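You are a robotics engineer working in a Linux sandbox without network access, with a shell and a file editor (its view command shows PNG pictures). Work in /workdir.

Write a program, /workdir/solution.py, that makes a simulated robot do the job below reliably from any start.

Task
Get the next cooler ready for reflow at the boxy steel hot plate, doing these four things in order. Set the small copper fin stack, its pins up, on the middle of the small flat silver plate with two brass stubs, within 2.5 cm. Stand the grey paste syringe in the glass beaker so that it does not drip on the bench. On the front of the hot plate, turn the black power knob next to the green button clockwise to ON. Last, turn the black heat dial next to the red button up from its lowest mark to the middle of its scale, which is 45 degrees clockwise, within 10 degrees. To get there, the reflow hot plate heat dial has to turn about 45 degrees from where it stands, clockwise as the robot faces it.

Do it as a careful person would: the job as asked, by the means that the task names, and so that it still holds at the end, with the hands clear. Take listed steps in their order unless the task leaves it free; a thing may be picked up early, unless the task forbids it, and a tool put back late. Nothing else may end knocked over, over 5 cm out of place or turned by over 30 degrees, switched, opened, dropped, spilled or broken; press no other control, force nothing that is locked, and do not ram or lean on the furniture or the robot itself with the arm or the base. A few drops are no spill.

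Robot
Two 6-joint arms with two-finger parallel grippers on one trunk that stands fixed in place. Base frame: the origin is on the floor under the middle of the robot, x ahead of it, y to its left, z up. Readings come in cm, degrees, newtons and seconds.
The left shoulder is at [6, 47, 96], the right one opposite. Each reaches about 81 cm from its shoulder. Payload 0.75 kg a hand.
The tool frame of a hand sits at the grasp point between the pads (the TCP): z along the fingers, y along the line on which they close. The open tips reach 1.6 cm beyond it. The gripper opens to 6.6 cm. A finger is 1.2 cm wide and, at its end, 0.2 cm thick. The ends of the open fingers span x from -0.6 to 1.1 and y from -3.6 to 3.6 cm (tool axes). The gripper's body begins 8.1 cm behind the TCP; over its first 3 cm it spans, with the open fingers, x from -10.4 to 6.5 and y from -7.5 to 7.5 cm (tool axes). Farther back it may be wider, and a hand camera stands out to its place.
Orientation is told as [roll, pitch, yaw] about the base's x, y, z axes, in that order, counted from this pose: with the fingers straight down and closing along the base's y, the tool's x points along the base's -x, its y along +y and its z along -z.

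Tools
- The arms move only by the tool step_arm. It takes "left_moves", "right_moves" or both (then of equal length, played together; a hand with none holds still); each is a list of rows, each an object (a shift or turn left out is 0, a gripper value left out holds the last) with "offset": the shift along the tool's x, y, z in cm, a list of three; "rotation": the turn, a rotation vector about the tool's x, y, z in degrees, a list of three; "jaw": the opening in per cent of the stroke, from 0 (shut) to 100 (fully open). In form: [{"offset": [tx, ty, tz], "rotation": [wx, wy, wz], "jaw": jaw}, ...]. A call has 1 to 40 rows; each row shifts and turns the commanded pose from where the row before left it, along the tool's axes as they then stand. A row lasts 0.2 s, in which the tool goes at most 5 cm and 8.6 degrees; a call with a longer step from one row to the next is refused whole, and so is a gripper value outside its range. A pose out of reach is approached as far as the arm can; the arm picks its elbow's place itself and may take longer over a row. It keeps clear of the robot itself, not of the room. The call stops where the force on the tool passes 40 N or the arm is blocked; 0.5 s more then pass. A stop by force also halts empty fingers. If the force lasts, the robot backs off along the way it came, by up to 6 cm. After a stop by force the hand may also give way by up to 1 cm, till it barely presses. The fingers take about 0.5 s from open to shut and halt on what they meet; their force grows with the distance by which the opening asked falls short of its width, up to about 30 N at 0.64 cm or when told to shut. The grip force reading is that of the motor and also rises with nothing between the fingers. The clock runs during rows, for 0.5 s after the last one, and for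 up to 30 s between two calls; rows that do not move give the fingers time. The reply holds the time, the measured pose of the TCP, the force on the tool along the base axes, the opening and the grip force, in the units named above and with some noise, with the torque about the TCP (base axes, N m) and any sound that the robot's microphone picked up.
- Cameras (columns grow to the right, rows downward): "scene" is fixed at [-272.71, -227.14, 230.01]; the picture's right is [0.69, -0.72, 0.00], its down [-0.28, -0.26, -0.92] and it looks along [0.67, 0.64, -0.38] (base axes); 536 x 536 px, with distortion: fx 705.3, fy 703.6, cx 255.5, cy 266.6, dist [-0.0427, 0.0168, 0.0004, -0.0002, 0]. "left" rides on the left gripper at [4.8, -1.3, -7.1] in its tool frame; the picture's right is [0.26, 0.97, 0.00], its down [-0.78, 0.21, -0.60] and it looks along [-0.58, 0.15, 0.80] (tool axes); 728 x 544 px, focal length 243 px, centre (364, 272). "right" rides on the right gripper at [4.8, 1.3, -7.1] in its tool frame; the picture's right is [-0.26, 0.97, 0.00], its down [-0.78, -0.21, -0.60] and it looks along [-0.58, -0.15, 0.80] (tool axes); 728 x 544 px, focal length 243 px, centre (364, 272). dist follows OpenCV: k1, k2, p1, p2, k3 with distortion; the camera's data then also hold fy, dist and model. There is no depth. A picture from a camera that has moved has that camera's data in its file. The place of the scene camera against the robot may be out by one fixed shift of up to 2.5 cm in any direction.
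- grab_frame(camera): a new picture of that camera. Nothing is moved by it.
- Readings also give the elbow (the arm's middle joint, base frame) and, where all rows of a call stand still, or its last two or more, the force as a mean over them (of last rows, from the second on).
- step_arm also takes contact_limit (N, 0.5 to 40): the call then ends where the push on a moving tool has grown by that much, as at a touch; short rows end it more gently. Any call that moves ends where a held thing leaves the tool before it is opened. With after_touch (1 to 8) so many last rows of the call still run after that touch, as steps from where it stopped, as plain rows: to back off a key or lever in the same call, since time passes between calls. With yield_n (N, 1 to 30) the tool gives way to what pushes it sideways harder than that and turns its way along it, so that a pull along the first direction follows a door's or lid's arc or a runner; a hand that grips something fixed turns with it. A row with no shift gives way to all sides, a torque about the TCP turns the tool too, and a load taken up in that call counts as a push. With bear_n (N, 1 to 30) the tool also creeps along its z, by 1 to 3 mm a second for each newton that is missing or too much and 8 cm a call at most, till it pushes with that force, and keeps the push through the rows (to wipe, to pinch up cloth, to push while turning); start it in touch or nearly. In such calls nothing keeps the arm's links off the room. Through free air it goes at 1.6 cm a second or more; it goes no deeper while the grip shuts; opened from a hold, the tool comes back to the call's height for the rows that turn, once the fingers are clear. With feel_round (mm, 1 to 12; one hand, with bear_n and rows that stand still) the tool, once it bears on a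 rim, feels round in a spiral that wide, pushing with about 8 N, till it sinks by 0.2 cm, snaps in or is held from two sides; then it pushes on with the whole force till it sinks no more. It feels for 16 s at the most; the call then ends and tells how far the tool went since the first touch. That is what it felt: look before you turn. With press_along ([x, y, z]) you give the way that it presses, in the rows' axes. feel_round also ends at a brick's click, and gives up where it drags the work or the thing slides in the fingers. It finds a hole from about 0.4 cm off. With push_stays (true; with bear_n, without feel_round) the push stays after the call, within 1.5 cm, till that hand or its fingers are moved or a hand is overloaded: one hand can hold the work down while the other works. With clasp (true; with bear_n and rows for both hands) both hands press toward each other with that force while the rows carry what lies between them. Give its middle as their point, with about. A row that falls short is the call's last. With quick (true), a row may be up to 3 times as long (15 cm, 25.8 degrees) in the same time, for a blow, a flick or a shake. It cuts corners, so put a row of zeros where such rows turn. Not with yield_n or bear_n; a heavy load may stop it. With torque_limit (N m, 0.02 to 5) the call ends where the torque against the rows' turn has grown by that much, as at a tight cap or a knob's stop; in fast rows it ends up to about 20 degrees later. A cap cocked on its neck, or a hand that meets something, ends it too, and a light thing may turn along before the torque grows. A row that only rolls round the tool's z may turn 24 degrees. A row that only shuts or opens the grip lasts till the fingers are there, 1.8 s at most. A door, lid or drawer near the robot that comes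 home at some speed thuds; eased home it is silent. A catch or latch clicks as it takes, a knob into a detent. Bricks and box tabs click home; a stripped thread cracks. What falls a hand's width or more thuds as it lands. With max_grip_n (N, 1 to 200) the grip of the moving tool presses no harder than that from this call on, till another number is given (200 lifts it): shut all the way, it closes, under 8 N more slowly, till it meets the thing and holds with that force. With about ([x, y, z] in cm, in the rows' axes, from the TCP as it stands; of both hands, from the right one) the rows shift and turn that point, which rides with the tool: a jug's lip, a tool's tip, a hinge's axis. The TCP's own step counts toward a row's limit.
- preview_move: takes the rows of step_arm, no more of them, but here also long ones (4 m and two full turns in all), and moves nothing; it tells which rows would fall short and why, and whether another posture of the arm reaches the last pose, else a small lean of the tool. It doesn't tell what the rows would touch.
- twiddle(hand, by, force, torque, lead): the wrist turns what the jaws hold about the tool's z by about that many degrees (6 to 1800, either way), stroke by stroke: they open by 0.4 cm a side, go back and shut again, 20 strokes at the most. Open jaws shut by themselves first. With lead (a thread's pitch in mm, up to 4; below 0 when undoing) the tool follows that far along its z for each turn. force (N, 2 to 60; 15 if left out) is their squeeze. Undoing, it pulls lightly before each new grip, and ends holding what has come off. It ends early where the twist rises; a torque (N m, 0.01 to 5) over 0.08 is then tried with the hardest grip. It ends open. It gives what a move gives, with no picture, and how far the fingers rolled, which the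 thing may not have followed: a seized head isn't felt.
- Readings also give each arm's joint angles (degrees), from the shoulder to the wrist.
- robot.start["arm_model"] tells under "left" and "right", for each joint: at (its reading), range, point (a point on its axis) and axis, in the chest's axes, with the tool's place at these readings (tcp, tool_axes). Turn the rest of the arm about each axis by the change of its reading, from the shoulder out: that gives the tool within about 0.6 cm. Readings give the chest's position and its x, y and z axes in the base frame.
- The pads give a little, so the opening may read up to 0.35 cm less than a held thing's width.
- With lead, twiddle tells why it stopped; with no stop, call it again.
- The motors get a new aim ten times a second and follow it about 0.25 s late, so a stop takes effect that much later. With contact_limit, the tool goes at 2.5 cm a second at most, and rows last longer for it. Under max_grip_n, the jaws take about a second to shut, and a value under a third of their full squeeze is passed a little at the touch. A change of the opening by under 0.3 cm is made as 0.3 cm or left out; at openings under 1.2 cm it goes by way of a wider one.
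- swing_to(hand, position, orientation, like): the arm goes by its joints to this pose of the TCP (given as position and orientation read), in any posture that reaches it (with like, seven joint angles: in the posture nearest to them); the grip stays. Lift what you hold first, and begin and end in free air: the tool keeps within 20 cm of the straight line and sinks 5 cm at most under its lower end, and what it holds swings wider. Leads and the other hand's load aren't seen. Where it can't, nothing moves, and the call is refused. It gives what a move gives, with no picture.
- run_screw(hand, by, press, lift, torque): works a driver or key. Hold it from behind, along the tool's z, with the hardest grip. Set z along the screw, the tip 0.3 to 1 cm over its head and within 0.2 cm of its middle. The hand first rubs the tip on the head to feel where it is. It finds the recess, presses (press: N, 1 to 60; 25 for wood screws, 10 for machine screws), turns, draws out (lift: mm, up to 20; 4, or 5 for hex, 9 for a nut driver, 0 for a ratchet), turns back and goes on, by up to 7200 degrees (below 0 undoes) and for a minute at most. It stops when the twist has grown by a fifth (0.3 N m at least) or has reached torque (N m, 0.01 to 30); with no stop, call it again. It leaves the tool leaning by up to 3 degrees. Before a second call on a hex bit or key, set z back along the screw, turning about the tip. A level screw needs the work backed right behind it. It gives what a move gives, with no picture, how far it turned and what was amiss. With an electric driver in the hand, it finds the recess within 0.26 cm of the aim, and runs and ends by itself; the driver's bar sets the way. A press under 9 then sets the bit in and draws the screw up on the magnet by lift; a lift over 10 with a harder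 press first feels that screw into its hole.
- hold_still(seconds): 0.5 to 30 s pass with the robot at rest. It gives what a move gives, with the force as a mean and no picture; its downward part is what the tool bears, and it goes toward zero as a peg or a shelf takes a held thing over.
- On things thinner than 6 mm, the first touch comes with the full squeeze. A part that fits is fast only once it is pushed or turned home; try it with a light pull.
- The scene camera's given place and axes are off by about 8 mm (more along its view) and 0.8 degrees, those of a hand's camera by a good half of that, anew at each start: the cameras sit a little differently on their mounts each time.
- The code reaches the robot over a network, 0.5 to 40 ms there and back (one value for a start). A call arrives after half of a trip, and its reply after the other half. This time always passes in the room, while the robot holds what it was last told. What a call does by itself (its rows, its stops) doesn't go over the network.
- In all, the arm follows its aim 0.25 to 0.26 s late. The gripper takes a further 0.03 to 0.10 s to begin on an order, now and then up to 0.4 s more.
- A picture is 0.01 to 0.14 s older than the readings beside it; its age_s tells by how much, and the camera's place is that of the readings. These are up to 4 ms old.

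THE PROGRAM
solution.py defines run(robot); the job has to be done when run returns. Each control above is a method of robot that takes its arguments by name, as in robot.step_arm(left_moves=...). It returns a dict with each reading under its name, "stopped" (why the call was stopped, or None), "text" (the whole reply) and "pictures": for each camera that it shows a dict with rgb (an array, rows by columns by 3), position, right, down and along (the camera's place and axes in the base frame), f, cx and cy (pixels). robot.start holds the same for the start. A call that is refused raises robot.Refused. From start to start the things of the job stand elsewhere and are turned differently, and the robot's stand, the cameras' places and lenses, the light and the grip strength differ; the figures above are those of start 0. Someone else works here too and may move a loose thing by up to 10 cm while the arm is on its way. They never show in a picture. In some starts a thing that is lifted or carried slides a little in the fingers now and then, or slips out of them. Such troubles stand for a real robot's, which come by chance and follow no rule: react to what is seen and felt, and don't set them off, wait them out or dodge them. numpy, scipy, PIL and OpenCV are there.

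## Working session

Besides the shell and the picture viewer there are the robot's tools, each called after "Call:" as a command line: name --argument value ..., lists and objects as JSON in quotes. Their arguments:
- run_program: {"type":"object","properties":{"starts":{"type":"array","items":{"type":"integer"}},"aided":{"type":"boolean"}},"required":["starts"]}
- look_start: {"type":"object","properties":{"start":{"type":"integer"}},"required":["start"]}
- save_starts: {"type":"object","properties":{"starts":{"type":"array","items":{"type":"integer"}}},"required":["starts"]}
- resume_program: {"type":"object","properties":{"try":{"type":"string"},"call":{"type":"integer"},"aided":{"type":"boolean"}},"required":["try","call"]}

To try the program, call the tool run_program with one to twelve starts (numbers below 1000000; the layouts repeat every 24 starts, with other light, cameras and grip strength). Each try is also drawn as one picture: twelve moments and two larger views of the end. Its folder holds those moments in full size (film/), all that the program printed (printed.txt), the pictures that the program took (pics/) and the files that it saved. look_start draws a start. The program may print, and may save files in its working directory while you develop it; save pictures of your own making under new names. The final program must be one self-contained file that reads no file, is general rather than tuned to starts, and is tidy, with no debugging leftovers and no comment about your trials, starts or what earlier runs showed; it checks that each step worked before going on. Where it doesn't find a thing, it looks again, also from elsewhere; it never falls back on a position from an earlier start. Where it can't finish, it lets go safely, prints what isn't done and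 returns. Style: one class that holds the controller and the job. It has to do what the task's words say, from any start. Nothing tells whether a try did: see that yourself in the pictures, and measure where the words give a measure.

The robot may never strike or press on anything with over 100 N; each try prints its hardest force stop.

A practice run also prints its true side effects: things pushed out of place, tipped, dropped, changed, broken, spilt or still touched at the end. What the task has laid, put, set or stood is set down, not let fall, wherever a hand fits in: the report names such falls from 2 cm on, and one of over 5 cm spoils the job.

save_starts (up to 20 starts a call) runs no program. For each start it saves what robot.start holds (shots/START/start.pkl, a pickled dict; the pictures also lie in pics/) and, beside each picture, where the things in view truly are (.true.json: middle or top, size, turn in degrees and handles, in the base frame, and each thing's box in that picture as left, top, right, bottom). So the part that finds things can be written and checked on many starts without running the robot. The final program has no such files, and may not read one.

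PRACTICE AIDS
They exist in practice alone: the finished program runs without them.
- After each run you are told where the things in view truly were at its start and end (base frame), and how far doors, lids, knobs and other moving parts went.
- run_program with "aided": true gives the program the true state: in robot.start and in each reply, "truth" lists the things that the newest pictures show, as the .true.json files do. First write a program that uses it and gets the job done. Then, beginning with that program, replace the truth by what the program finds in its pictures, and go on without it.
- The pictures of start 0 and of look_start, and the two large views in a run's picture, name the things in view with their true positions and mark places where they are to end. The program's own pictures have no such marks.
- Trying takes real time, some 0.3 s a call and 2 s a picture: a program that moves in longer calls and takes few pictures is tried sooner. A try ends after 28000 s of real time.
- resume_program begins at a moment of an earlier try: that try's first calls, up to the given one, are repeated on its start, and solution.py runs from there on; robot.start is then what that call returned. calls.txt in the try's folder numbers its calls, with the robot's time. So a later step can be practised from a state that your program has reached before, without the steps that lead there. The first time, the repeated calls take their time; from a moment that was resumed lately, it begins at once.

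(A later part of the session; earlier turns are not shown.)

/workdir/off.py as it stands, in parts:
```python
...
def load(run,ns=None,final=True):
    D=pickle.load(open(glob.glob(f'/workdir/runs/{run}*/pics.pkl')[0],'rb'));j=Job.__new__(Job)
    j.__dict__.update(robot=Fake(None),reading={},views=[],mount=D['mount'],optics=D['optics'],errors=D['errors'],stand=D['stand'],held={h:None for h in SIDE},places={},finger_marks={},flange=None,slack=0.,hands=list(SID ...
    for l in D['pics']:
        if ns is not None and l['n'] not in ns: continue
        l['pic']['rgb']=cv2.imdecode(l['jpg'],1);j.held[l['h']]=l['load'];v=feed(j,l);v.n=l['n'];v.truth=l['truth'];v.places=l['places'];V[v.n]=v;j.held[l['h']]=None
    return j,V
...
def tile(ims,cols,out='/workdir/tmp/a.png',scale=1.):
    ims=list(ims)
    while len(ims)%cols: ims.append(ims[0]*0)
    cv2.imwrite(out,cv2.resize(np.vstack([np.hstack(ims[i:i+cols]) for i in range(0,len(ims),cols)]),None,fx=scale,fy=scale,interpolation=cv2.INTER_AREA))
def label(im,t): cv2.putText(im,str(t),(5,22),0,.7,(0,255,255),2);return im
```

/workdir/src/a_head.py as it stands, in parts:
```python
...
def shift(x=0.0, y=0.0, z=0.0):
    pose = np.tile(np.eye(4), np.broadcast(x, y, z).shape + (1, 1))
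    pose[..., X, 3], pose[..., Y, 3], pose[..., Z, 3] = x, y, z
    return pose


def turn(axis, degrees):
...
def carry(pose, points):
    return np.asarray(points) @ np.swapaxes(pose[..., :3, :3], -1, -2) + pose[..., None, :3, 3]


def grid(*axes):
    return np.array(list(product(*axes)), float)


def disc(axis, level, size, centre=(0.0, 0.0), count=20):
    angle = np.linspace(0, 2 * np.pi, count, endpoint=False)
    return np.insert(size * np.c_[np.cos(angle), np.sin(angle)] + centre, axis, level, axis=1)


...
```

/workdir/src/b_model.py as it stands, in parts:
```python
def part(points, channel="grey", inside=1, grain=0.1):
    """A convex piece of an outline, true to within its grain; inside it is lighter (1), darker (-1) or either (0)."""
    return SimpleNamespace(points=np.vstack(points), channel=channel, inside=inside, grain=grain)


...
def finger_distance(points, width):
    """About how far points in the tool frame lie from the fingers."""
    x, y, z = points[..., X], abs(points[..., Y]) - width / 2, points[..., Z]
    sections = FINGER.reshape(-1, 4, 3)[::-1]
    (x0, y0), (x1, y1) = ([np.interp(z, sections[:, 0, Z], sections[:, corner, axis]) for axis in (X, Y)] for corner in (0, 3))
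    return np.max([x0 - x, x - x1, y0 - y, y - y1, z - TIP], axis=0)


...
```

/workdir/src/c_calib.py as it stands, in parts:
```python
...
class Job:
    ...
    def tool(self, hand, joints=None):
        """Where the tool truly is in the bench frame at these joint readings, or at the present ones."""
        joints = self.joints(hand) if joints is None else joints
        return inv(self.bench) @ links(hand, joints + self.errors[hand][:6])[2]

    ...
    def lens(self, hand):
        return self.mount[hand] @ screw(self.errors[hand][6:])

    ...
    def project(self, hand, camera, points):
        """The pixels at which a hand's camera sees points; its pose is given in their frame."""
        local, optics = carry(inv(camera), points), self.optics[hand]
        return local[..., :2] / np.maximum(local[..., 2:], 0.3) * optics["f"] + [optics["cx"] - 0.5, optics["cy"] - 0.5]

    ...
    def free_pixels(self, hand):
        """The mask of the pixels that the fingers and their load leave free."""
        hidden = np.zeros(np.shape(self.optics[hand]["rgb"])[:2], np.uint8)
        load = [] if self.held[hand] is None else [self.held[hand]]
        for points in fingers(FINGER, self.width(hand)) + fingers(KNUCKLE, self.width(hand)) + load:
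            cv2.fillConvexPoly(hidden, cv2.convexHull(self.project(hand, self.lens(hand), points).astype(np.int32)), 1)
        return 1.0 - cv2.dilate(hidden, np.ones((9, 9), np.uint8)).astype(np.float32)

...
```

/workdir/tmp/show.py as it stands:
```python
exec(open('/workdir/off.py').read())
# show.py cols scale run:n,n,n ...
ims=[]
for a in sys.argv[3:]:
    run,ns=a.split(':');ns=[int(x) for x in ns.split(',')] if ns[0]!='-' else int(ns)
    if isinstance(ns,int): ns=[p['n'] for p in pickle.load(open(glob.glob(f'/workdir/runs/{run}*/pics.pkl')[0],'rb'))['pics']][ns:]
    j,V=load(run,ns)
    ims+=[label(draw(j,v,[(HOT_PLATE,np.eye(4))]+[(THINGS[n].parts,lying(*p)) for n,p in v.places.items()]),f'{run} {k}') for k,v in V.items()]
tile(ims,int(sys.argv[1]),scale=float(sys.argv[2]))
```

Call:
run_program --starts '[2,4,15,21]' --aided true

```text
start 2: the program ran to its end; ended at 378 s after 222 calls; force stops 0; side effects: none; picture: runs/014_start2/film.png
truly, at the start (base frame, cm): pasted fin stack middle [47.8, -26.6, 86.1], turned -170.0 degrees; dull cold plate middle [43.2, 5.6, 85.7], turned -73.0 degrees; paste syringe middle [35.6, -12.7, 85.9], turned 141.0 degrees; glass beaker middle [35.0, -29.7, 89.7], turned 90.0 degrees; force stand middle [-148.1, -27.8, 97.5], turned -90.0 degrees; reflow hot plate power switch middle [56.8, -5.2, 89.8], turned to 0.0 degrees (shut 0.0, open 90.0); reflow hot plate heat dial middle [56.8, -25.8, 91.0], turned to 0.0 degrees (shut 0.0, open 90.0); new filter cartridge middle [45.0, 42.0, 87.0], turned -87.0 degrees; contact thermometer middle [42.5, -42.1, 86.2], turned 70.0 degrees; reflow hot plate stop button middle [57.4, -18.4, 89.8], slid to -0.0 (shut 0.0, open 0.4); fume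 extractor filter door middle [63.2, 39.5, 100.6], turned to 0.0 degrees (shut 0.0, open 110.0); unbrazed chamber middle [44.1, 68.5, 85.2], turned -85.0 degrees; fume extractor power switch middle [62.8, 46.0, 91.0], turned to 0.0 degrees (shut 0.0, open 90.0)
truly, at the end (base frame, cm): pasted fin stack middle [43.1, 6.6, 87.5], turned -89.0 degrees; dull cold plate middle [43.2, 5.6, 85.7], turned -73.0 degrees; paste syringe middle [35.8, -30.6, 90.7], turned 125.0 degrees; glass beaker middle [35.2, -29.9, 89.7], turned 90.0 degrees; force stand middle [-148.1, -27.8, 97.5], turned -90.0 degrees; reflow hot plate power switch middle [56.8, -5.2, 89.8], turned to 90.0 degrees (shut 0.0, open 90.0); reflow hot plate heat dial middle [56.8, -25.8, 91.0], turned to 45.7 degrees (shut 0.0, open 90.0); contact thermometer middle [42.5, -42.1, 86.2], turned 70.0 degrees; new filter cartridge middle [45.0, 42.0, 87.0], turned -87.0 degrees; fume extractor filter door middle [63.2, 39.5, 100.6], turned to 0.0 degrees (shut 0.0, open 110.0)
truly, parts that move: reflow hot plate power switch turns from 0 (shut) to 90 (open) degrees: 0 at the start, 0 to 90 on the way, 90 at the end; reflow hot plate heat dial turns from 0 (shut) to 90 (open) degrees: 0 at the start, 0 to 45.7 on the way, 45.7 at the end; reflow hot plate stop button slides from 0 (shut) to 4 (open) mm: -0 at the start, -0 to -0 on the way, -0 at the end; fume extractor filter door turns from 0 (shut) to 110 (open) degrees: 0 at the start, 0 to 0 on the way, 0 at the end; fume extractor power switch turns from 0 (shut) to 90 (open) degrees: 0 at the start, 0 to 0 on the way, 0 at the end; reflow hot plate start button slides from 0 (shut) to 4 (open) mm: -0 at the start, -0 to -0 on the way, -0 at the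 end; soldering bench solder drawer slides from 0 (shut) to 384 (open) mm: 0 at the start, 0 to 0 on the way, 0 at the end; soldering bench fins drawer slides from 0 (shut) to 384 (open) mm: 0 at the start, 0 to 0 on the way, 0 at the end
46 plan fin stack right 24 P[-9. -6.  0.] 6.6
76 plan fin stack right 30 None 1.2
92 in-hand jump fin stack [-0.   0.2 -0.1] [1.8 0.3 2.4] z 5.4
92 STOP stopped in row 1 (right hand): the held thing left P[-9.4 -5.6  5.4]
92 SLIP fin stack P[-9.4 -5.6  5.4]
97 fell to [ -8.9  -5.9   1.1 118.    0. ]
100 plan fin stack right 12 None 1.2
135 stack off by 0.2
135 plan syringe right 112 None 2.3
149 in-hand jump syringe [-0.3  0.   0.4] [-0.6  0.   1.1] z 3.8
178 flange [-21.2 -16.6  10.7] 0.73 true [-22.1 -15.6   5.7 125.   75. ]
199 stroke power knob right 18-92 cost 3.8 -> 90.0
219 stroke heat dial right 0-45 cost 0.4 -> 45.7
222 real 447 s, cpu 121, clock 378

start 4: the program ran to its end; ended at 370 s after 193 calls; force stops 0; side effects: none; picture: runs/014_start4/film.png
truly, at the start (base frame, cm): pasted fin stack middle [53.9, 0.1, 86.1], turned 15.0 degrees; dull cold plate middle [38.3, 13.7, 85.7], turned -132.0 degrees; paste syringe middle [37.4, -3.3, 85.9], turned -79.0 degrees; glass beaker middle [45.0, -9.6, 89.7], turned 90.0 degrees; reflow hot plate power switch middle [56.8, 14.8, 89.8], turned to 0.0 degrees (shut 0.0, open 90.0); reflow hot plate heat dial middle [56.8, -5.8, 91.0], turned to 0.0 degrees (shut 0.0, open 90.0); contact thermometer middle [42.5, -26.5, 86.2], turned 70.0 degrees; reflow hot plate stop button middle [57.3, 1.6, 89.8], slid to -0.0 (shut 0.0, open 0.4); reflow hot plate start button middle [57.3, 7.3, 89.8], slid to -0.0 (shut 0.0, open 0.4)
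truly, at the end (base frame, cm): pasted fin stack middle [38.8, 14.4, 87.5], turned 47.0 degrees; dull cold plate middle [38.3, 13.7, 85.7], turned -132.0 degrees; paste syringe middle [43.7, -9.5, 90.7], turned 65.0 degrees; glass beaker middle [44.7, -9.3, 89.7], turned 91.0 degrees; reflow hot plate power switch middle [56.8, 14.8, 89.8], turned to 90.0 degrees (shut 0.0, open 90.0); reflow hot plate heat dial middle [56.8, -5.8, 91.0], turned to 45.2 degrees (shut 0.0, open 90.0); contact thermometer middle [42.5, -26.5, 86.2], turned 70.0 degrees; new filter cartridge middle [45.0, 62.0, 87.0], turned -87.0 degrees; fume extractor filter door middle [63.2, 59.5, 100.6], turned to 0.0 degrees (shut 0.0, open 110.0)
truly, parts that move: reflow hot plate power switch turns from 0 (shut) to 90 (open) degrees: 0 at the start, 0 to 90 on the way, 90 at the end; reflow hot plate heat dial turns from 0 (shut) to 90 (open) degrees: 0 at the start, 0 to 45.2 on the way, 45.2 at the end; reflow hot plate stop button slides from 0 (shut) to 4 (open) mm: -0 at the start, -0 to -0 on the way, -0 at the end; reflow hot plate start button slides from 0 (shut) to 4 (open) mm: -0 at the start, -0 to -0 on the way, -0 at the end; fume extractor filter door turns from 0 (shut) to 110 (open) degrees: 0 at the start, 0 to 0 on the way, 0 at the end; soldering bench solder drawer slides from 0 (shut) to 384 (open) mm: 0 at the start, 0 to 0 on the way, 0 at the end; fume extractor power switch turns from 0 (shut) to 90 (open) degrees: 0 at the start, 0 to 0 on the way, 0 at the end
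46 drag left P[-6.7  6.7  0. ]
70 plan fin stack left 18 None 0.1
102 stack off by 0.1
102 plan syringe left 112 None 3.1
136 moved beaker [-12.9 -14.6   4.7] [-13.2 -14.3   4.7] hand P[-13.8 -13.8  11.4]
148 flange [-14.2 -14.4  10.7] 0.74 true [-14.2 -14.5   5.7  65.   90. ]
151 pointer 6.2 true 0.0 1.1030941 0.8 [ 0.1 -0.   6.2]
169 stroke power knob left 28-92 cost 2.0 -> 90.0
175 pointer None true 0.0 0.19321942 0.9 [ 0.  -0.1  5.2]
190 stroke heat dial right 45-45 cost 6.5 -> 45.2
193 real 434 s, cpu 128, clock 370

start 15: the program ran to its end; ended at 474 s after 216 calls; force stops 0; side effects: syringe on the floor; picture: runs/014_start15/film.png
truly, at the start (base frame, cm): pasted fin stack middle [60.9, -6.4, 86.1], turned 145.0 degrees; dull cold plate middle [52.9, 5.9, 85.7], turned 17.0 degrees; paste syringe middle [63.8, -20.2, 85.9], turned -106.0 degrees; glass beaker middle [44.7, -23.5, 89.7], turned -68.0 degrees; force stand middle [-138.1, -27.8, 97.5], turned -90.0 degrees; reflow hot plate power switch middle [66.8, -5.2, 89.8], turned to 0.0 degrees (shut 0.0, open 90.0); reflow hot plate heat dial middle [66.8, -25.8, 91.0], turned to 0.0 degrees (shut 0.0, open 90.0); reflow hot plate stop button middle [67.3, -18.4, 89.8], slid to -0.0 (shut 0.0, open 0.4); reflow hot plate start button middle [67.3, -12.8, 89.8], slid to -0.0 (shut 0.0, open 0.4)
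truly, at the end (base frame, cm): pasted fin stack middle [52.1, 5.6, 87.5], turned -178.0 degrees; dull cold plate middle [52.9, 5.9, 85.7], turned 17.0 degrees; glass beaker middle [44.7, -23.5, 89.7], turned -68.0 degrees; force stand middle [-138.1, -27.8, 97.5], turned -90.0 degrees; reflow hot plate power switch middle [66.8, -5.2, 89.8], turned to 0.0 degrees (shut 0.0, open 90.0); reflow hot plate heat dial middle [66.8, -25.8, 91.0], turned to 0.0 degrees (shut 0.0, open 90.0); new filter cartridge middle [55.0, 42.0, 87.0], turned -87.0 degrees; contact thermometer middle [62.0, -38.6, 86.2], turned 70.0 degrees
truly, parts that move: reflow hot plate power switch turns from 0 (shut) to 90 (open) degrees: 0 at the start, 0 to 0 on the way, 0 at the end; reflow hot plate heat dial turns from 0 (shut) to 90 (open) degrees: 0 at the start, 0 to 0 on the way, 0 at the end; reflow hot plate stop button slides from 0 (shut) to 4 (open) mm: -0 at the start, -0 to -0 on the way, -0 at the end; reflow hot plate start button slides from 0 (shut) to 4 (open) mm: -0 at the start, -0 to -0 on the way, -0 at the end; fume extractor filter door turns from 0 (shut) to 110 (open) degrees: 0 at the start, 0 to 0 on the way, 0 at the end; fume extractor power switch turns from 0 (shut) to 90 (open) degrees: 0 at the start, 0 to 0 on the way, 0 at the end; soldering bench solder drawer slides from 0 (shut) to 384 (open) mm: 0 at the start, 0 to 0 on the way, 0 at the end
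46 drag right P[-12.   0.   0.]
73 plan fin stack left 30 None 1.5
109 find fin stack 1 [ -15.    20.6 -178.4    1.4] true [ -15.8   20.6    2.5 -178.     0. ] 0.88
109 stack off by 0.1
109 plan syringe right 34 None 9.6
129 find beaker 1 [ -6.  -50.9  -0.1   0. ] true [-23.2  -8.5 -68. ] 0.60
130 in-hand jump syringe [ 0.  -0.   0.6] [0.2 0.6 0.4] z 20.6
132 find beaker 1 None true [-23.2  -8.5 -68. ] 0.13
135 find beaker 1 None true [-23.2  -8.5 -68. ] 0.14
136 in-hand jump syringe [0.1 0.5 0.6] [-0.3  0.3  0.8] z 34.6
138 find beaker 2 None true [-23.2  -8.5 -68. ] 0.35
139 in-hand jump syringe [-0.3  0.3  0.8] [-0.3 -0.3  0.5] z 31.9
152 find beaker 1 [ -5.4 -48.6   0.    0. ] true [-23.2  -8.5 -68. ] 0.65
153 in-hand jump syringe [0.  0.  0.6] [0.2 0.6 0.9] z 21.4
166 moved syringe [ -4.2 -49.1   6.2] [ 12.8 -65.  -83.4] hand P[ -5.5 -48.6  10.7]
177 find beaker 2 None true [-23.2  -8.5 -68. ] 0.34
180 find beaker 1 None true [-23.2  -8.5 -68. ] 0.30
183 find beaker 2 None true [-23.2  -8.5 -68. ] 0.31
193 flange None 0.00 true [ 12.9 -65.1 -84.1 -43.  180. ]
204 find syringe 3 None true [ 12.9 -65.1 -84.1 -43.  180. ] 0.45
204 find syringe 3 None true [ 12.9 -65.1 -84.1 -43.  180. ] 0.45
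215 find syringe 3 None true [ 12.9 -65.1 -84.1 -43.  180. ] 0.38
215 find syringe 6 None true [ 12.9 -65.1 -84.1 -43.  180. ] 0.37
Stopped: the syringe cannot be found. Not done: stand the syringe in the beaker; turn the power on; turn the heat dial to the middle of its scale.
216 real 583 s, cpu 168, clock 474

start 21: the program ran to its end; ended at 637 s after 255 calls; force stops 0; side effects: syringe on the floor; picture: runs/014_start21/film.png
truly, at the start (base frame, cm): pasted fin stack middle [57.2, -7.8, 86.1], turned 151.0 degrees; dull cold plate middle [46.2, 10.1, 85.7], turned 151.0 degrees; paste syringe middle [38.5, -16.6, 85.9], turned 144.0 degrees; glass beaker middle [52.2, -22.1, 89.7], turned -168.0 degrees; force stand middle [-143.1, -22.8, 97.5], turned -90.0 degrees; reflow hot plate power switch middle [61.8, -0.2, 89.8], turned to 0.0 degrees (shut 0.0, open 90.0); reflow hot plate heat dial middle [61.8, -20.8, 91.0], turned to 0.0 degrees (shut 0.0, open 90.0); contact thermometer middle [47.5, -40.1, 86.2], turned 70.0 degrees; reflow hot plate start button middle [62.3, -7.8, 89.8], slid to -0.0 (shut 0.0, open 0.4); reflow hot plate stop button middle [62.3, -13.4, 89.8], slid to -0.0 (shut 0.0, open 0.4)
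truly, at the end (base frame, cm): pasted fin stack middle [47.4, 10.4, 87.5], turned -134.0 degrees; dull cold plate middle [46.2, 10.1, 85.7], turned 151.0 degrees; paste syringe middle [71.1, -67.2, 0.9], turned 122.0 degrees; glass beaker middle [52.2, -22.1, 89.7], turned -168.0 degrees; force stand middle [-143.1, -22.8, 97.5], turned -90.0 degrees; reflow hot plate power switch middle [61.8, -0.2, 89.8], turned to 0.0 degrees (shut 0.0, open 90.0); contact thermometer middle [47.5, -40.1, 86.2], turned 70.0 degrees; new filter cartridge middle [50.0, 47.0, 87.0], turned -87.0 degrees; fume extractor filter door middle [68.2, 44.5, 100.6], turned to 0.0 degrees (shut 0.0, open 110.0)
truly, parts that move: reflow hot plate power switch turns from 0 (shut) to 90 (open) degrees: 0 at the start, 0 to 0 on the way, 0 at the end; reflow hot plate heat dial turns from 0 (shut) to 90 (open) degrees: 0 at the start, 0 to 0 on the way, 0 at the end; reflow hot plate start button slides from 0 (shut) to 4 (open) mm: -0 at the start, -0 to -0 on the way, -0 at the end; reflow hot plate stop button slides from 0 (shut) to 4 (open) mm: -0 at the start, -0 to -0 on the way, -0 at the end; fume extractor filter door turns from 0 (shut) to 110 (open) degrees: 0 at the start, 0 to 0 on the way, 0 at the end; soldering bench solder drawer slides from 0 (shut) to 384 (open) mm: 0 at the start, 0 to 0 on the way, 0 at the end
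fin stack [0.1 0.  0.1] [ 0.1 -0.2  1. ] z 28.2
99 find cold plate 1 None true [-15.9  19.7 151. ] 0.38
100 in-hand jump fin stack [0.2 0.  0.6] [ 0.2 -0.3  1.3] z 28.3
109 find cold plate 1 None true [-15.9  19.7 151. ] 0.42
110 in-hand jump fin stack [0.6 0.  1.1] [ 0.4 -0.2  1.5] z 28.2
136 stack off by 0.8
136 plan syringe right 28 None 3.5
154 find beaker 1 [ -5.6 -33.6  -1.    0. ] true [ -10.7  -12.1 -168. ] 0.51
157 find beaker 1 None true [ -10.7  -12.1 -168. ] 0.17
158 in-hand jump syringe [-0.1  0.4  0.2] [-0.5 -0.3  0.3] z 31.8
166 find beaker 1 [  0.5 -52.9   1.6   0. ] true [ -10.7  -12.1 -168. ] 0.80
167 in-hand jump syringe [-0.2  0.   0.5] [0.1 0.4 0.7] z 21.5
179 moved syringe [  1.3 -53.    7.2] [  7.8 -59.5 -82.5] hand P[  0.9 -53.3  11.4]
180 moved syringe [  7.8 -59.5 -82.5] [  8.2 -57.2 -84.1] hand P[ -0.1 -52.3  11.5]
190 find beaker 2 None true [ -10.7  -12.1 -168. ] 0.23
193 find beaker 1 None true [ -10.7  -12.1 -168. ] 0.38
196 find beaker 2 None true [ -10.7  -12.1 -168. ] 0.27
206 flange None 0.00 true [  8.2 -57.2 -84.1 122.    0. ]
217 find syringe 3 [  9.9 -34.3 291.8   0. ] true [  8.2 -57.2 -84.1 122.    0. ] 0.75
217 plan syringe right 116 None 4.8
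221 find syringe 1 None true [  8.2 -57.2 -84.1 122.    0. ] 0.36
224 find syringe 1 [ 10.  -34.1 289.6   0. ] true [  8.2 -57.2 -84.1 122.    0. ] 0.81
224 plan syringe right 88 None 5.5
227 find syringe 1 None true [  8.2 -57.2 -84.1 122.    0. ] 0.38
230 find syringe 1 [  9.9 -34.3 289.7   0. ] true [  8.2 -57.2 -84.1 122.    0. ] 0.82
230 plan syringe right 88 None 5.3
233 find syringe 1 None true [  8.2 -57.2 -84.1 122.    0. ] 0.48
236 find syringe 1 [  9.9 -34.3 289.5   0. ] true [  8.2 -57.2 -84.1 122.    0. ] 0.84
236 plan syringe right 88 None 5.3
239 find syringe 1 None true [  8.2 -57.2 -84.1 122.    0. ] 0.45
242 find syringe 1 [ 10.  -34.4 290.1   0. ] true [  8.2 -57.2 -84.1 122.    0. ] 0.82
242 plan syringe right 116 None 5.2
245 find syringe 1 None true [  8.2 -57.2 -84.1 122.    0. ] 0.39
248 find syringe 1 [ 10.  -34.1 289.8   0. ] true [  8.2 -57.2 -84.1 122.    0. ] 0.82
248 plan syringe right 88 None 5.4
251 find syringe 1 None true [  8.2 -57.2 -84.1 122.    0. ] 0.40
254 find syringe 1 [  9.9 -34.3 289.8   0. ] true [  8.2 -57.2 -84.1 122.    0. ] 0.82
Stopped: the syringe does not come to stand in the beaker. Not done: stand the syringe in the beaker; turn the power on; turn the heat dial to the middle of its scale.
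255 real 785 s, cpu 246, clock 637
```

```bash
cd /workdir; grep -h "find\|##" runs/014_start21/log.txt | sed -E 's/ +/ /g' | cut -c1-170 | sed -n 5,45p; grep -h "find beaker" runs/014_start15/log.txt | sed -E 's/ +/ /g' | cut -c1-170|head -8; python tmp/show.py 3 0.7 014_start15:129 014_start21:154,96,99,109,113
```

```text
46 ## state stack.pkl
46 ## drag right P[-8.8 -3.6 0. ]
50 find fin stack [50] [ -5.8 2.11 150.7 0. ] true [ -5.7 2.2 1.1 151. 0. ] [0.97, 0.14, 0.2, 0.24, 0.34, 1.14]
71 find fin stack [71] [-14.22 -1.52 142.13 0. ] true [-14.1 -1.5 1.1 142. 0. ] [1.0, 0.19, 0.2, 0.22, 0.47, 1.15]
71 ## plan fin stack right 33 None 2.8
74 find fin stack [74] [-14.25 -1.47 142.05 0. ] true [-14.1 -1.5 1.1 142. 0. ] [0.97, 0.71, 0.33, 0.22, 0.13, 1.14]
89 find cold plate [89] None true [-15.91 19.66 151. ] [0.34, 0.17, 0.08, 0.13, 0.15, 0.34]
89 ## find cold plate 1 None true [-15.9 19.7 151. ] 0.34
90 ## in-hand jump fin stack [0.1 0. 0.1] [ 0.1 -0.2 1. ] z 28.2
94 find cold plate [94] [-15.89 19.75 150.53 0. ] true [-15.91 19.66 151. ] [1.0, 0.1, 0.16, 0.19, 0.07, 1.15]
99 find cold plate [99] None true [-15.91 19.66 151. ] [0.36, 0.15, 0.15, 0.11, 0.13, 0.38]
99 ## find cold plate 1 None true [-15.9 19.7 151. ] 0.38
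100 ## in-hand jump fin stack [0.2 0. 0.6] [ 0.2 -0.3 1.3] z 28.3
104 find cold plate [104] [-15.87 19.77 150.6 0. ] true [-15.91 19.66 151. ] [1.0, 0.16, 0.09, 0.21, 0.04, 1.15]
109 find cold plate [109] None true [-15.91 19.66 151. ] [0.42, 0.11, 0.13, 0.21, 0.1, 0.42]
109 ## find cold plate 1 None true [-15.9 19.7 151. ] 0.42
110 ## in-hand jump fin stack [0.6 0. 1.1] [ 0.4 -0.2 1.5] z 28.2
114 find cold plate [114] [-15.88 19.75 150.51 0. ] true [-15.91 19.66 151. ] [1.0, 0.1, 0.14, 0.16, 0.04, 1.15]
136 find cold plate [136] [-15.91 19.32 150.53 0. ] true [-15.91 19.66 151. ] [0.02, 0.06, 0.02, 0.24, 0.56, 0.85]
136 find fin stack [136] [ -15.67 20.28 -132.97 1.4 ] true [ -15.5 20.4 2.5 -134. 0. ] [0.24, 0.2, 0.19, 0.15, 0.56, 0.26, 0.77]
136 ## stack off by 0.8
136 ## state syringe.pkl
136 ## plan syringe right 28 None 3.5
139 find syringe [139] [-24.49 -6.51 142.97 0. ] true [-24.4 -6.6 0.9 144. 0. ] [0.74, 0.55, 0.51, 0.49, 0.38, 0.89]
154 find beaker [154] [ -5.63 -33.61 -1.01 0. ] true [ -10.7 -12.1 -168. ] [0.48, 0.1, 0.27, 0.05, 0.51, 0.0]
154 ## find beaker 1 [ -5.6 -33.6 -1. 0. ] true [ -10.7 -12.1 -168. ] 0.51
157 find beaker [157] None true [ -10.7 -12.1 -168. ] [0.0, 0.0, 0.17, 0.15, 0.17, 0.0]
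157 ## find beaker 1 None true [ -10.7 -12.1 -168. ] 0.17
158 ## in-hand jump syringe [-0.1 0.4 0.2] [-0.5 -0.3 0.3] z 31.8
162 find beaker [162] [-11.05 -11.89 -2.48 0. ] true [ -10.7 -12.1 -168. ] [0.73, 0.32, 0.42, 0.53, 0.24, 0.2]
166 find beaker [166] [ 0.52 -52.88 1.58 0. ] true [ -10.7 -12.1 -168. ] [0.44, 0.32, 0.8, 0.34, 0.14, 0.0]
166 ## find beaker 1 [ 0.5 -52.9 1.6 0. ] true [ -10.7 -12.1 -168. ] 0.80
167 ## in-hand jump syringe [-0.2 0. 0.5] [0.1 0.4 0.7] z 21.5
179 ## moved syringe [ 1.3 -53. 7.2] [ 7.8 -59.5 -82.5] hand P[ 0.9 -53.3 11.4]
180 ## moved syringe [ 7.8 -59.5 -82.5] [ 8.2 -57.2 -84.1] hand P[ -0.1 -52.3 11.5]
190 find beaker [187, 190] None true [ -10.7 -12.1 -168. ] [0.23, 0.21, 0.13, 0.21, 0.1, 0.19]
190 ## find beaker 2 None true [ -10.7 -12.1 -168. ] 0.23
193 find beaker [193] None true [ -10.7 -12.1 -168. ] [0.3, 0.36, 0.36, 0.38, 0.19, 0.23]
193 ## find beaker 1 None true [ -10.7 -12.1 -168. ] 0.38
196 find beaker [193, 196] None true [ -10.7 -12.1 -168. ] [0.22, 0.19, 0.27, 0.23, 0.18, 0.16]
196 ## find beaker 2 None true [ -10.7 -12.1 -168. ] 0.27
46 find beaker [39, 42, 46] [-23.12 -8.49 -2.27 0. ] true [-23.2 -8.5 -68. ] [0.71, 0.29, 0.02, 0.18, 0.28]
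129 find beaker [129] [ -6.01 -50.9 -0.14 0. ] true [-23.2 -8.5 -68. ] [0.44, 0.6, 0.41, 0.31, 0.05, 0.42]
129 ## find beaker 1 [ -6. -50.9 -0.1 0. ] true [-23.2 -8.5 -68. ] 0.60
132 find beaker [132] None true [-23.2 -8.5 -68. ] [0.0, 0.0, 0.0, 0.13, 0.0, 0.08]
132 ## find beaker 1 None true [-23.2 -8.5 -68. ] 0.13
135 find beaker [135] None true [-23.2 -8.5 -68. ] [0.04, 0.13, 0.14, 0.13, 0.1, 0.1]
135 ## find beaker 1 None true [-23.2 -8.5 -68. ] 0.14
138 find beaker [135, 138] None true [-23.2 -8.5 -68. ] [0.23, 0.29, 0.35, 0.17, 0.18, 0.24]
```

View /workdir/tmp/a.png

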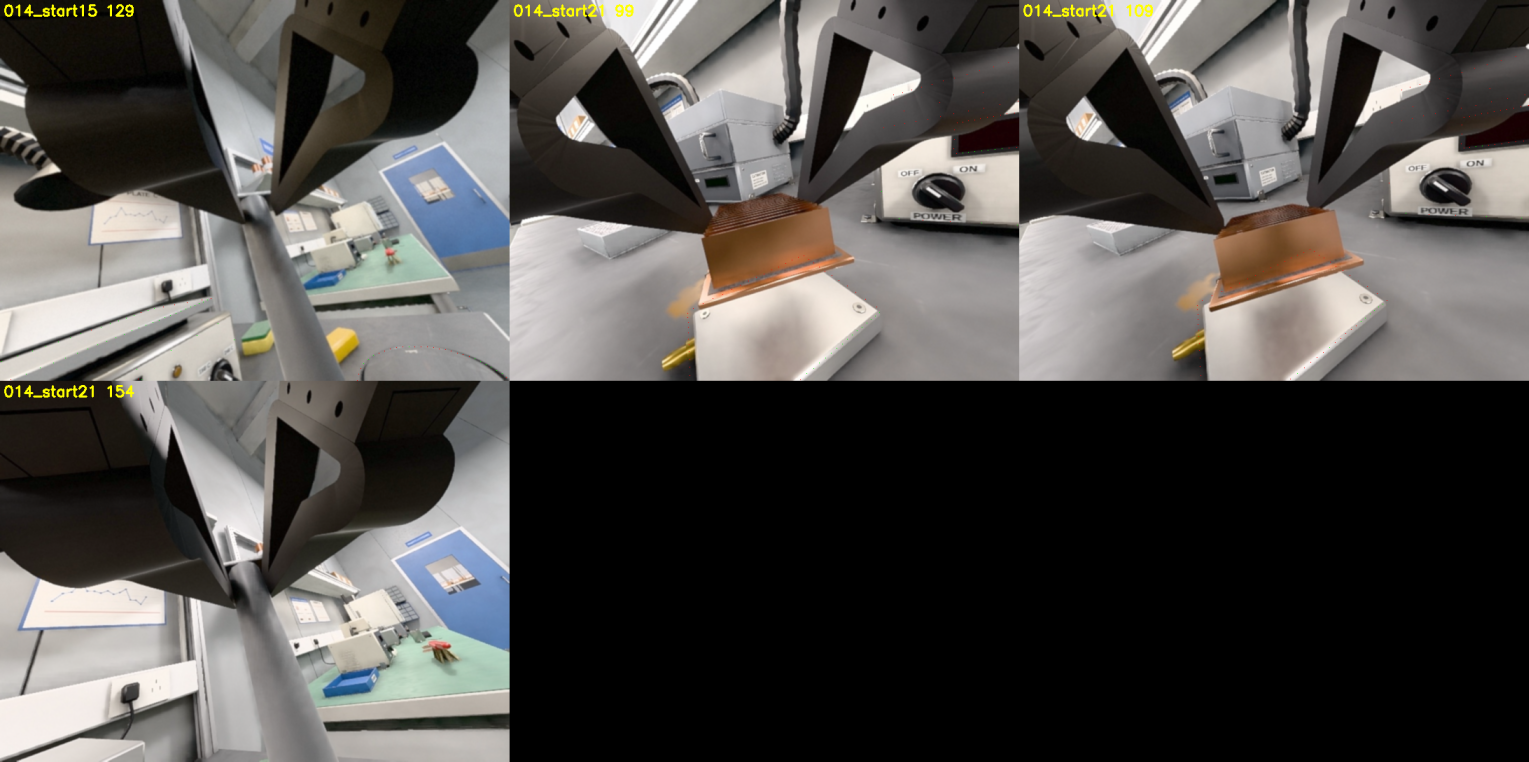

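```bash
cd /workdir; cat > lg.sh <<'E'
#!/bin/bash
# lg.sh run from to : compact log
awk -v a=$2 -v b=$3 '$1>=a && $1<=b' /workdir/runs/$1*/log.txt | grep -v ' route \|   off \| snap ' | sed -E 's/ z \[[^]]*\]//; s/ F \[[^]]*\]//; s/ q \[[^]]*\]//; s/ M [-0-9.]+//; s/ t [0-9.]+//; s/ +/ /g; s/\[ /[/g; s/ \]/]/g' | cut -c1-${4:-170}
E
./lg.sh 014_start2 145 168 | grep -v find; echo; ./lg.sh 014_start4 117 138| grep -v find; echo;  ./lg.sh 014_start21 84 128 | grep inhand | awk 'NR%2'
```

```text
145 right 1 p [-19.71 0.18 1.62] w 3.62 0.3 S [-22.3 2.3 0.9 141. 0.]
146 right 2 p [-19.8 0.11 1.61] w 1.66 33.3 S [-22.3 2.2 0.9 141. 0.]
147 right 3 p [-20.12 0.03 2.08] w 1.66 33.9 S [-22.6 2.2 1.4 141. 1.] inhand [-0.15 0.14 -0.04]
148 right 1 p [-19.81 0.24 2.8] w 1.82 0.5 S [-22.4 2.3 1.7 142. 8.] inhand [-0.28 0.01 0.35]
149 ## in-hand jump syringe [-0.3 0. 0.4] [-0.6 0. 1.1] z 3.8
149 right 1 p [-19.75 0.21 3.81] w 1.66 33.4 S [-22.3 2.3 1.9 142. 1.] inhand [-0.57 0.02 1.12]
150 right 2 p [-19.78 0.15 5.14] w 1.66 33.3 S [-22.3 2.2 3.2 141. 1.] inhand [-0.62 -0.01 1.13]
151 right 26 p [-17.85 -10.14 20.07] w 1.66 32.6 S [-17.3 -11. 16.3 121. 73.] inhand [-0.63 0.08 1.28]
152 right 1 p [-17.9 -10.08 20.2] w 1.66 33.4 S [-17.4 -10.9 16.4 120. 73.] inhand [-0.57 0.04 1.25]
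154 right 5 p [-22.07 -15.95 20.67] w 1.66 32.9 S [-21.5 -16.8 16.8 118. 73.] inhand [-0.53 0.04 1.33]
155 right 1 p [-22.05 -16.25 20.2] w 1.66 33.4 S [-21.5 -17.1 16.4 120. 73.] inhand [-0.59 0.04 1.28]
156 right 1 p [-22.08 -16.28 20.18] w 1.66 33.4 S [-21.5 -17.2 16.3 120. 73.] inhand [-0.57 0.04 1.39]
158 right 2 p [-22.14 -16.31 19.21] w 1.66 33.0 S [-21.6 -17.2 15.4 120. 73.] inhand [-0.6 0.03 1.32]
159 right 2 p [-22.2 -15.91 17.86] w 1.66 32.6 S [-21.6 -16.8 14. 121. 73.] inhand [-0.57 0.09 1.36]
160 right 1 p [-22.3 -15.91 16.86] w 1.66 33.7 S [-21.7 -16.7 13. 120. 73.] inhand [-0.52 0.12 1.31]
161 right 1 p [-22.41 -15.71 15.74] w 1.66 32.6 S [-21.8 -16.6 11.9 119. 73.] inhand [-0.6 0.06 1.36]
162 right 1 p [-22.41 -15.48 14.64] w 1.66 32.8 S [-21.8 -16.4 10.8 120. 73.] inhand [-0.59 0.08 1.36]
163 right 1 p [-22.53 -15.37 13.57] w 1.66 33.0 S [-21.9 -16.2 9.7 120. 73.] inhand [-0.56 0.12 1.35]
164 right 1 p [-22.67 -15.2 12.31] w 1.66 32.8 S [-22.1 -16.1 8.5 120. 73.] inhand [-0.6 0.05 1.32]
165 right 1 p [-22.67 -15.09 11.39] w 1.66 32.8 S [-22.1 -15.9 7.6 120. 73.] inhand [-0.57 0.1 1.26]
166 right 1 p [-22.86 -14.94 10.27] w 1.66 32.9 S [-22.2 -15.8 6.5 120. 73.] inhand [-0.66 0.13 1.32]
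167 right 2 p [-22.86 -14.92 10.15] w 2.69 0.1 S [-22.1 -15.6 5.7 125. 75.]
168 right 2 p [-23.55 -14.17 10.66] w 2.69 0.0 S [-22.1 -15.6 5.7 125. 75.]
145 right 1 p [-21.29 -8.94 2.67] w 3.6 0.0 S [-24.4 -6.6 0.9 144. 0.]
146 right 1 p [-21.27 -8.95 1.67] w 3.6 0.0 S [-24.4 -6.6 0.9 144. 0.]
147 right 2 p [-21.27 -9. 1.66] w 1.68 33.1 S [-24.4 -6.7 0.9 143. 0.]
148 right 3 p [-21.45 -9.18 2.12] w 1.68 33.6 S [-24.5 -6.9 1.3 143. 0.] inhand [-0.28 -0.02 0.05]
149 right 1 p [-21.31 -9.04 2.82] w 1.68 33.2 S [-24.4 -6.7 2. 143. 1.] inhand [-0.21 0. 0.04]
150 right 2 p [-21.25 -8.95 3.97] w 1.68 32.6 S [-24.3 -6.6 3.2 143. 0.] inhand [-0.24 0.02 -0.01]
151 right 2 p [-21.25 -9.01 5.24] w 1.68 33.4 S [-24.3 -6.7 4.5 143. 0.] inhand [-0.27 0. -0.02]
152 right 32 p [-9.53 -13.48 21.25] w 1.68 33.4 S [-9.5 -13.3 17.2 134. 73.] inhand [-0.14 0.13 0.31]
153 right 1 p [-9.52 -13.46 21.25] w 1.68 33.5 S [-9.5 -13.2 17.2 134. 73.] inhand [-0.13 0.17 0.25]
155 right 15 p [-4.84 -34.9 21.1] w 1.68 33.3 S [-4.6 -34.6 17. 119. 73.] inhand [-0.08 0.34 0.26]
156 right 1 p [-4.85 -34.93 21.11] w 1.68 33.2 S [-4.6 -34.6 17. 119. 73.] inhand [-0.07 0.36 0.24]
158 ## in-hand jump syringe [-0.1 0.4 0.2] [-0.5 -0.3 0.3] z 31.8
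158 right 40 p [-34.36 -37. 31.77] w 1.68 33.0 S [-38. -37.2 31.4 179. 10.] inhand [-0.54 -0.32 0.27]
159 right 1 p [-35.04 -36.6 32.18] w 1.68 33.0 S [-38.7 -37. 31.8 -178. 10.] inhand [-0.5 -0.34 0.22]
160 left 27 p [-21.36 -5.66 19.63] w 6.6 0.0 S [-38.8 -37. 31.8 -178. 10.]
161 left 1 p [-21.32 -5.77 19.81] w 6.6 0.0 S [-38.8 -36.9 31.8 -178. 10.]
163 left 27 p [-34.69 57.24 31.69] w 6.6 0.0 S [-38.9 -36.9 31.8 -178. 10.]
164 right 39 p [-9.93 -13.5 20.32] w 1.68 33.3 S [-9.9 -13.5 16.3 139. 75.] inhand [-0.18 0.09 0.46]
165 right 1 p [-9.91 -13.46 20.34] w 1.68 32.8 S [-9.9 -13.5 16.3 139. 75.] inhand [-0.16 0.04 0.48]
167 ## in-hand jump syringe [-0.2 0. 0.5] [0.1 0.4 0.7] z 21.5
167 right 30 p [2.33 -53.77 21.45] w 1.68 32.6 S [2.9 -53.6 17.1 132. 77.] inhand [0.14 0.44 0.66]
168 right 1 p [1.94 -54.29 20.91] w 1.68 33.3 S [2.4 -54.1 16.6 135. 76.] inhand [0.09 0.45 0.62]

117 left 2 p [-21.17 -4.97 5.05] w 1.7 20.4 S [-20.5 -8.1 4.2 -77. 1.] inhand [-0.29 -0.03 0.08]
118 left 40 p [-21.14 -15.75 18.87] w 1.7 20.3 S [-21.6 -16.1 15.5 -174. 75.] inhand [-0.08 -0.07 -0.05]
119 left 3 p [-21.74 -16.74 20.34] w 1.7 19.8 S [-21.8 -16.8 16.9 158. 79.] inhand [-0.07 -0.07 -0.03]
120 left 1 p [-21.76 -16.78 20.34] w 1.7 19.8 S [-21.9 -16.9 16.9 157. 79.] inhand [-0.05 -0.17 -0.08]
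122 left 9 p [-12.32 -15.21 20.46] w 1.7 20.8 S [-12.4 -15.3 17.1 157. 80.] inhand [-0.12 -0.13 -0.09]
123 left 1 p [-11.94 -15.14 20.57] w 1.7 20.1 S [-12. -15.3 17.3 158. 80.] inhand [-0.21 -0.16 -0.11]
124 left 1 p [-11.93 -15.14 20.54] w 1.7 20.2 S [-12. -15.3 17.3 158. 80.] inhand [-0.24 -0.17 -0.13]
126 left 1 p [-11.85 -14.9 19.93] w 1.7 20.0 S [-11.9 -15. 16.6 158. 80.] inhand [-0.16 -0.12 -0.09]
127 left 2 p [-12.03 -14.92 18.41] w 1.7 19.8 S [-12.1 -15.1 15.1 159. 80.] inhand [-0.18 -0.18 -0.1]
128 left 2 p [-12.19 -14.93 17.44] w 1.7 20.2 S [-12.2 -15.1 14.1 158. 80.] inhand [-0.18 -0.15 -0.05]
129 left 2 p [-12.37 -14.89 16.1] w 1.7 20.3 S [-12.4 -15. 12.8 159. 80.] inhand [-0.2 -0.09 -0.1]
130 left 1 p [-12.43 -14.75 15.17] w 1.7 19.9 S [-12.4 -14.9 11.9 159. 80.] inhand [-0.25 -0.1 -0.05]
131 left 4 p [-12.56 -14.75 13.75] w 1.7 19.7 S [-12.5 -14.9 10.4 157. 80.] inhand [-0.2 -0.09 0.01]
132 left 1 p [-12.62 -14.68 12.83] w 1.7 19.8 S [-12.6 -14.8 9.6 158. 80.] inhand [-0.28 -0.08 -0.08]
133 left 1 p [-12.82 -14.68 11.72] w 1.7 20.3 S [-12.8 -14.8 8.4 159. 80.] inhand [-0.19 -0.07 -0.06]
134 left 2 p [-12.83 -14.59 10.52] w 1.7 20.5 S [-12.8 -14.7 7.2 158. 80.] inhand [-0.21 -0.07 -0.02]
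135 left 2 p [-12.81 -14.49 10.31] w 2.71 0.2 S [-12.9 -15.1 5.8 158. 80.]
136 left 4 p [-13.78 -13.79 11.42] w 2.71 0.0 S [-14.1 -14.4 5.7 -118. 90.]
136 ## moved beaker [-12.9 -14.6 4.7] [-13.2 -14.3 4.7] hand P[-13.8 -13.8 11.4]
137 left 2 p [-15.04 -13.26 12.02] w 2.71 0.1 S [-14.2 -14.4 5.7 -121. 90.]
138 left 2 p [-16.1 -12.58 12.68] w 2.71 0.1 S [-14.2 -14.5 5.7 59. 90.]

84 right 1 p [-14.92 -0.89 3.54] w 4.92 33.4 S [-14.1 -1.5 2.3 142. 0.] inhand [-0.14 0.01 0.08]
86 right 1 p [-14.91 -0.95 6.03] w 4.92 32.9 S [-14.1 -1.6 4.8 142. 1.] inhand [-0.15 0. 0.08]
88 right 1 p [-16.35 18.78 9.43] w 4.92 33.3 S [-15.7 19.4 8. -135. 3.] inhand [0.07 0. 0.13]
91 right 14 p [-34.67 -36.66 31.48] w 4.92 32.8 S [-34.9 -36.7 28.9 -172. 48.] inhand [0.01 -0.25 1.04]
97 right 14 p [-16.53 18.91 9.09] w 4.92 32.9 S [-15.8 19.7 7.2 -134. 5.] inhand [0.24 0.03 0.59]
100 right 40 p [-21.3 -28.51 28.31] w 4.92 32.4 S [-21.2 -28.7 25.4 -168. 40.] inhand [0.22 -0.27 1.34]
106 right 40 p [-10.65 0.32 17.53] w 4.92 32.8 S [-9.9 0.7 14.9 -149. 19.] inhand [0.4 -0.01 1.15]
108 right 1 p [-16.58 18.85 8.76] w 4.92 32.3 S [-15.8 19.7 6.3 -134. 12.] inhand [0.56 0.03 1.07]
111 right 14 p [-35.06 -36.6 31.49] w 4.92 32.4 S [-35.6 -36.6 28.5 -171. 54.] inhand [0.35 -0.25 1.44]
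117 right 16 p [-16.78 18.67 6.03] w 4.92 32.0 S [-15.9 19.7 3.3 -134. 12.] inhand [0.6 0.11 1.39]
119 right 1 p [-16.47 19.23 5.01] w 4.92 32.5 S [-15.4 20.5 2.6 -134. 0.] inhand [0.24 0.12 1.35]
121 right 1 p [-16.37 19.32 4.95] w 4.92 32.2 S [-15.3 20.6 2.5 -134. 0.] inhand [0.28 0.13 1.39]
123 right 1 p [-16.52 19.17 4.97] w 4.92 32.4 S [-15.5 20.4 2.5 -134. 0.] inhand [0.31 0.13 1.36]
125 right 1 p [-16.52 19.13 4.93] w 4.92 32.4 S [-15.5 20.4 2.5 -134. 0.] inhand [0.31 0.14 1.34]
127 right 2 p [-16.54 19.14 4.92] w 4.92 32.1 S [-15.5 20.4 2.5 -134. 0.] inhand [0.28 0.14 1.34]
```

```bash
cd /workdir; cat > tmp/t27.py <<'E'
exec(open('/workdir/off.py').read())
G=grid((1, -1), np.arange(-20, 41, 10), (0.0, 1.2, 3.2, 5.2), SYRINGE_LEANS)
for i in np.flatnonzero((G[:,2]==0)&(G[:,3]==0)):
    hold=GRASPS[SYRINGE].holds[i];out=[]
    for jaw in (2.7,3.6,4.2):
        lean, height = np.meshgrid((-12.0, -4.0, 4.0, 11.0, 17.0, 22.0), np.arange(0.7, 4.0, 0.1), indexing="ij")
        standing = turn(Y, 90 + lean) @ turn(X, 180.0) @ shift(-SYRINGE_END) @ hold
        lowered = shift(-0.62 * (RIM_HEIGHT - height) * np.tan(np.radians(lean)), 0.0, height) @ standing
        wall = np.vstack([disc(Z, RIM_HEIGHT - below, RIM, count=60) for below in (0.0, 1.0)])
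        gap = finger_distance(carry(inv(lowered), wall), jaw).min(axis=-1)
        out.append(np.where(gap>.45,height,9).min(axis=1).round(1))
    print(G[i,:2],*out)
E
python tmp/t27.py
```

```text
[  1. -20.] [3.7 3.4 3.2 3.  2.9 2.9] [3.5 3.2 3.  2.8 2.8 2.8] [3.3 3.2 2.8 2.7 2.7 2.6]
[  1. -10.] [3.2 2.9 2.6 2.4 2.2 2.1] [3.1 2.8 2.5 2.3 2.1 2.2] [3.  2.7 2.5 2.2 2.1 2.2]
[1. 0.] [2.9 2.6 2.2 1.9 1.8 1.8] [2.9 2.5 2.2 1.9 1.9 2. ] [2.8 2.4 2.1 1.9 1.9 2.6]
[ 1. 10.] [2.8 2.3 1.9 1.7 1.6 1.6] [2.7 2.3 1.9 1.9 1.8 1.9] [2.7 2.3 2.  1.9 2.  2.6]
[ 1. 20.] [2.7 2.3 1.9 1.7 1.6 1.5] [2.7 2.3 2.1 1.9 1.9 1.8] [2.7 2.3 2.1 2.  2.1 2.6]
[ 1. 30.] [2.9 2.5 2.1 1.9 1.7 1.6] [3.  2.6 2.3 2.1 2.  2. ] [3.  2.7 2.5 2.3 2.5 2.3]
[ 1. 40.] [3.4 3.  2.5 2.3 2.1 1.9] [3.5 3.2 2.8 2.6 2.4 2.5] [3.6 3.3 3.  2.9 2.8 2.9]
[ -1. -20.] [9.  9.  9.  3.8 3.6 3.5] [9.  9.  3.8 3.7 3.5 3.4] [9.  3.8 3.7 3.6 3.5 3.4]
[ -1. -10.] [3.9 3.6 3.3 3.1 2.9 2.8] [3.7 3.5 3.2 3.  2.9 2.8] [3.6 3.4 3.2 2.9 2.8 2.7]
[-1.  0.] [3.5 3.2 2.9 2.6 2.4 2.3] [3.4 3.1 2.8 2.5 2.4 2.4] [3.3 3.  2.8 2.5 2.4 2.6]
[-1. 10.] [3.3 2.9 2.5 2.2 2.1 2.1] [3.2 2.8 2.5 2.2 2.2 2.2] [3.1 2.8 2.4 2.2 2.3 2.6]
[-1. 20.] [3.2 2.7 2.3 2.1 2.1 2. ] [3.2 2.7 2.4 2.3 2.2 2.2] [3.1 2.7 2.4 2.3 2.4 2.6]
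[-1. 30.] [3.3 2.8 2.5 2.2 2.1 2.1] [3.3 2.9 2.6 2.5 2.3 2.3] [3.3 2.9 2.7 2.6 2.5 3.1]
[-1. 40.] [3.8 3.3 3.  2.6 2.4 2.5] [3.8 3.5 3.1 3.  2.8 2.7] [3.9 3.6 3.3 3.2 3.1 3. ]
```

```bash
cd /workdir; cat > tmp/t28.py <<'E'
exec(open('/workdir/off.py').read())
ims=[]
P=[part(p.points,inside=0,grain=.08) for p in THINGS[SYRINGE].parts]
for run in sys.argv[1:]:
    D=pickle.load(open(f'/workdir/runs/{run}/pics.pkl','rb'));sk=THINGS[SYRINGE].skin
    L={p['n']:p for p in D['pics'] if p['load'] is not None and len(p['load'])==len(sk)}
    j,V=load(run,list(L)[:3])
    for n,v in V.items():
        j.reading.update(L[n]['read']);v.free=j.free_pixels(v.hand)
        A=np.linalg.lstsq(np.c_[sk,np.ones(len(sk))],L[n]['load'],rcond=None)[0];G=np.eye(4);G[:3]=A.T
        T=j.tool(v.hand,v.joints);pivot=shift(0.3,0,.7)
        def inhand(x): return pivot@shift(x[0],0,x[1])@turn(Y,x[2])@inv(pivot)@G
        t=v.truth['paste syringe'];k=v.truth['reflow hot plate power switch'];c=np.array(t['centre'])-k['pivot']+[0,9.8,4.8]
        F=[j.fit(P,[v],lambda x:T@inhand(x),np.array(x0,float),[.5,.5,6.]) for x0 in ([0,0,0],[0,.6,-8],[0,.6,8])]
        x,s=max(F,key=lambda f:f[1]);ax=(T@inhand(x))[:3,0]
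        print(run,n,x,[round(f[1],2) for f in F],'centre err before',(carry(inv(T),[c])[0]-carry(G,[[0,0,.9]])[0]).round(1),'after',(carry(inv(T),[c])[0]-carry(inhand(x),[[0,0,.9]])[0]).round(1),'tilt %.0f true'%np.degrees(np.arcsin(-ax[2])),t['tilt'])
        im=(255*(np.clip(v.colour[:,:,::-1],0,255)/255)**.8).astype('u1')
        for pose,col in ((G,(0,0,255)),(inhand(x),(0,255,0))):
            for p in P: cv2.polylines(im,[cv2.convexHull(np.rint(j.project(v.hand,j.lens(v.hand),carry(pose,p.points))).astype(np.int32))],True,col)
        ims.append(label(np.ascontiguousarray(im[::-1,::-1][150:,220:560]),n))
tile(ims,5,scale=.9)
E
python tmp/t28.py 014_start2 014_start4 014_start15 014_start21
```

```text
014_start2 157 [0.75 0.81 2.7 ] [np.float64(0.25), np.float64(0.39), np.float64(0.3)] centre err before [ 1.1  0.2 -1.4] after [ 0.3  0.2 -2.1] tilt 79 true 73
014_start4 121 [-0.51  0.6   5.12] [np.float64(0.26), np.float64(0.43), np.float64(0.25)] centre err before [-0.2 -0.3 -0.1] after [ 0.3 -0.3 -0.4] tilt 74 true 79
014_start4 125 [-0.16  0.29 -0.74] [np.float64(0.47), np.float64(0.46), np.float64(0.44)] centre err before [-0.3 -0.2 -0.1] after [-0.1 -0.2 -0.4] tilt 80 true 80
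014_start15 129 [-0.25  0.91  3.35] [np.float64(0.33), np.float64(0.36), np.float64(0.35)] centre err before [-0.  -0.1  0.6] after [ 0.2 -0.1 -0.1] tilt 64 true 68
014_start15 132 [0.01 0.76 1.94] [np.float64(0.37), np.float64(0.36), np.float64(0.35)] centre err before [0.2 0.5 0.5] after [ 0.2  0.5 -0.2] tilt 66 true 68
014_start15 135 [-0.13  0.72  2.46] [np.float64(0.35), np.float64(0.36), np.float64(0.31)] centre err before [0.1 0.4 0.5] after [ 0.2  0.4 -0. ] tilt 33 true 37
014_start21 154 [0.05 0.11 0.3 ] [np.float64(0.29), np.float64(0.3), np.float64(0.29)] centre err before [-0.1  0.   0.3] after [-0.2  0.   0.2] tilt 73 true 73
014_start21 157 [-0.15  0.33  2.77] [np.float64(0.25), np.float64(0.29), np.float64(0.3)] centre err before [-0.1  0.2  0.3] after [0.1 0.2 0.1] tilt 70 true 73
014_start21 166 [-0.04  0.26 -0.59] [np.float64(0.26), np.float64(0.27), np.float64(0.28)] centre err before [-0.2 -0.1  0.5] after [-0.1 -0.1  0.2] tilt 73 true 75
```

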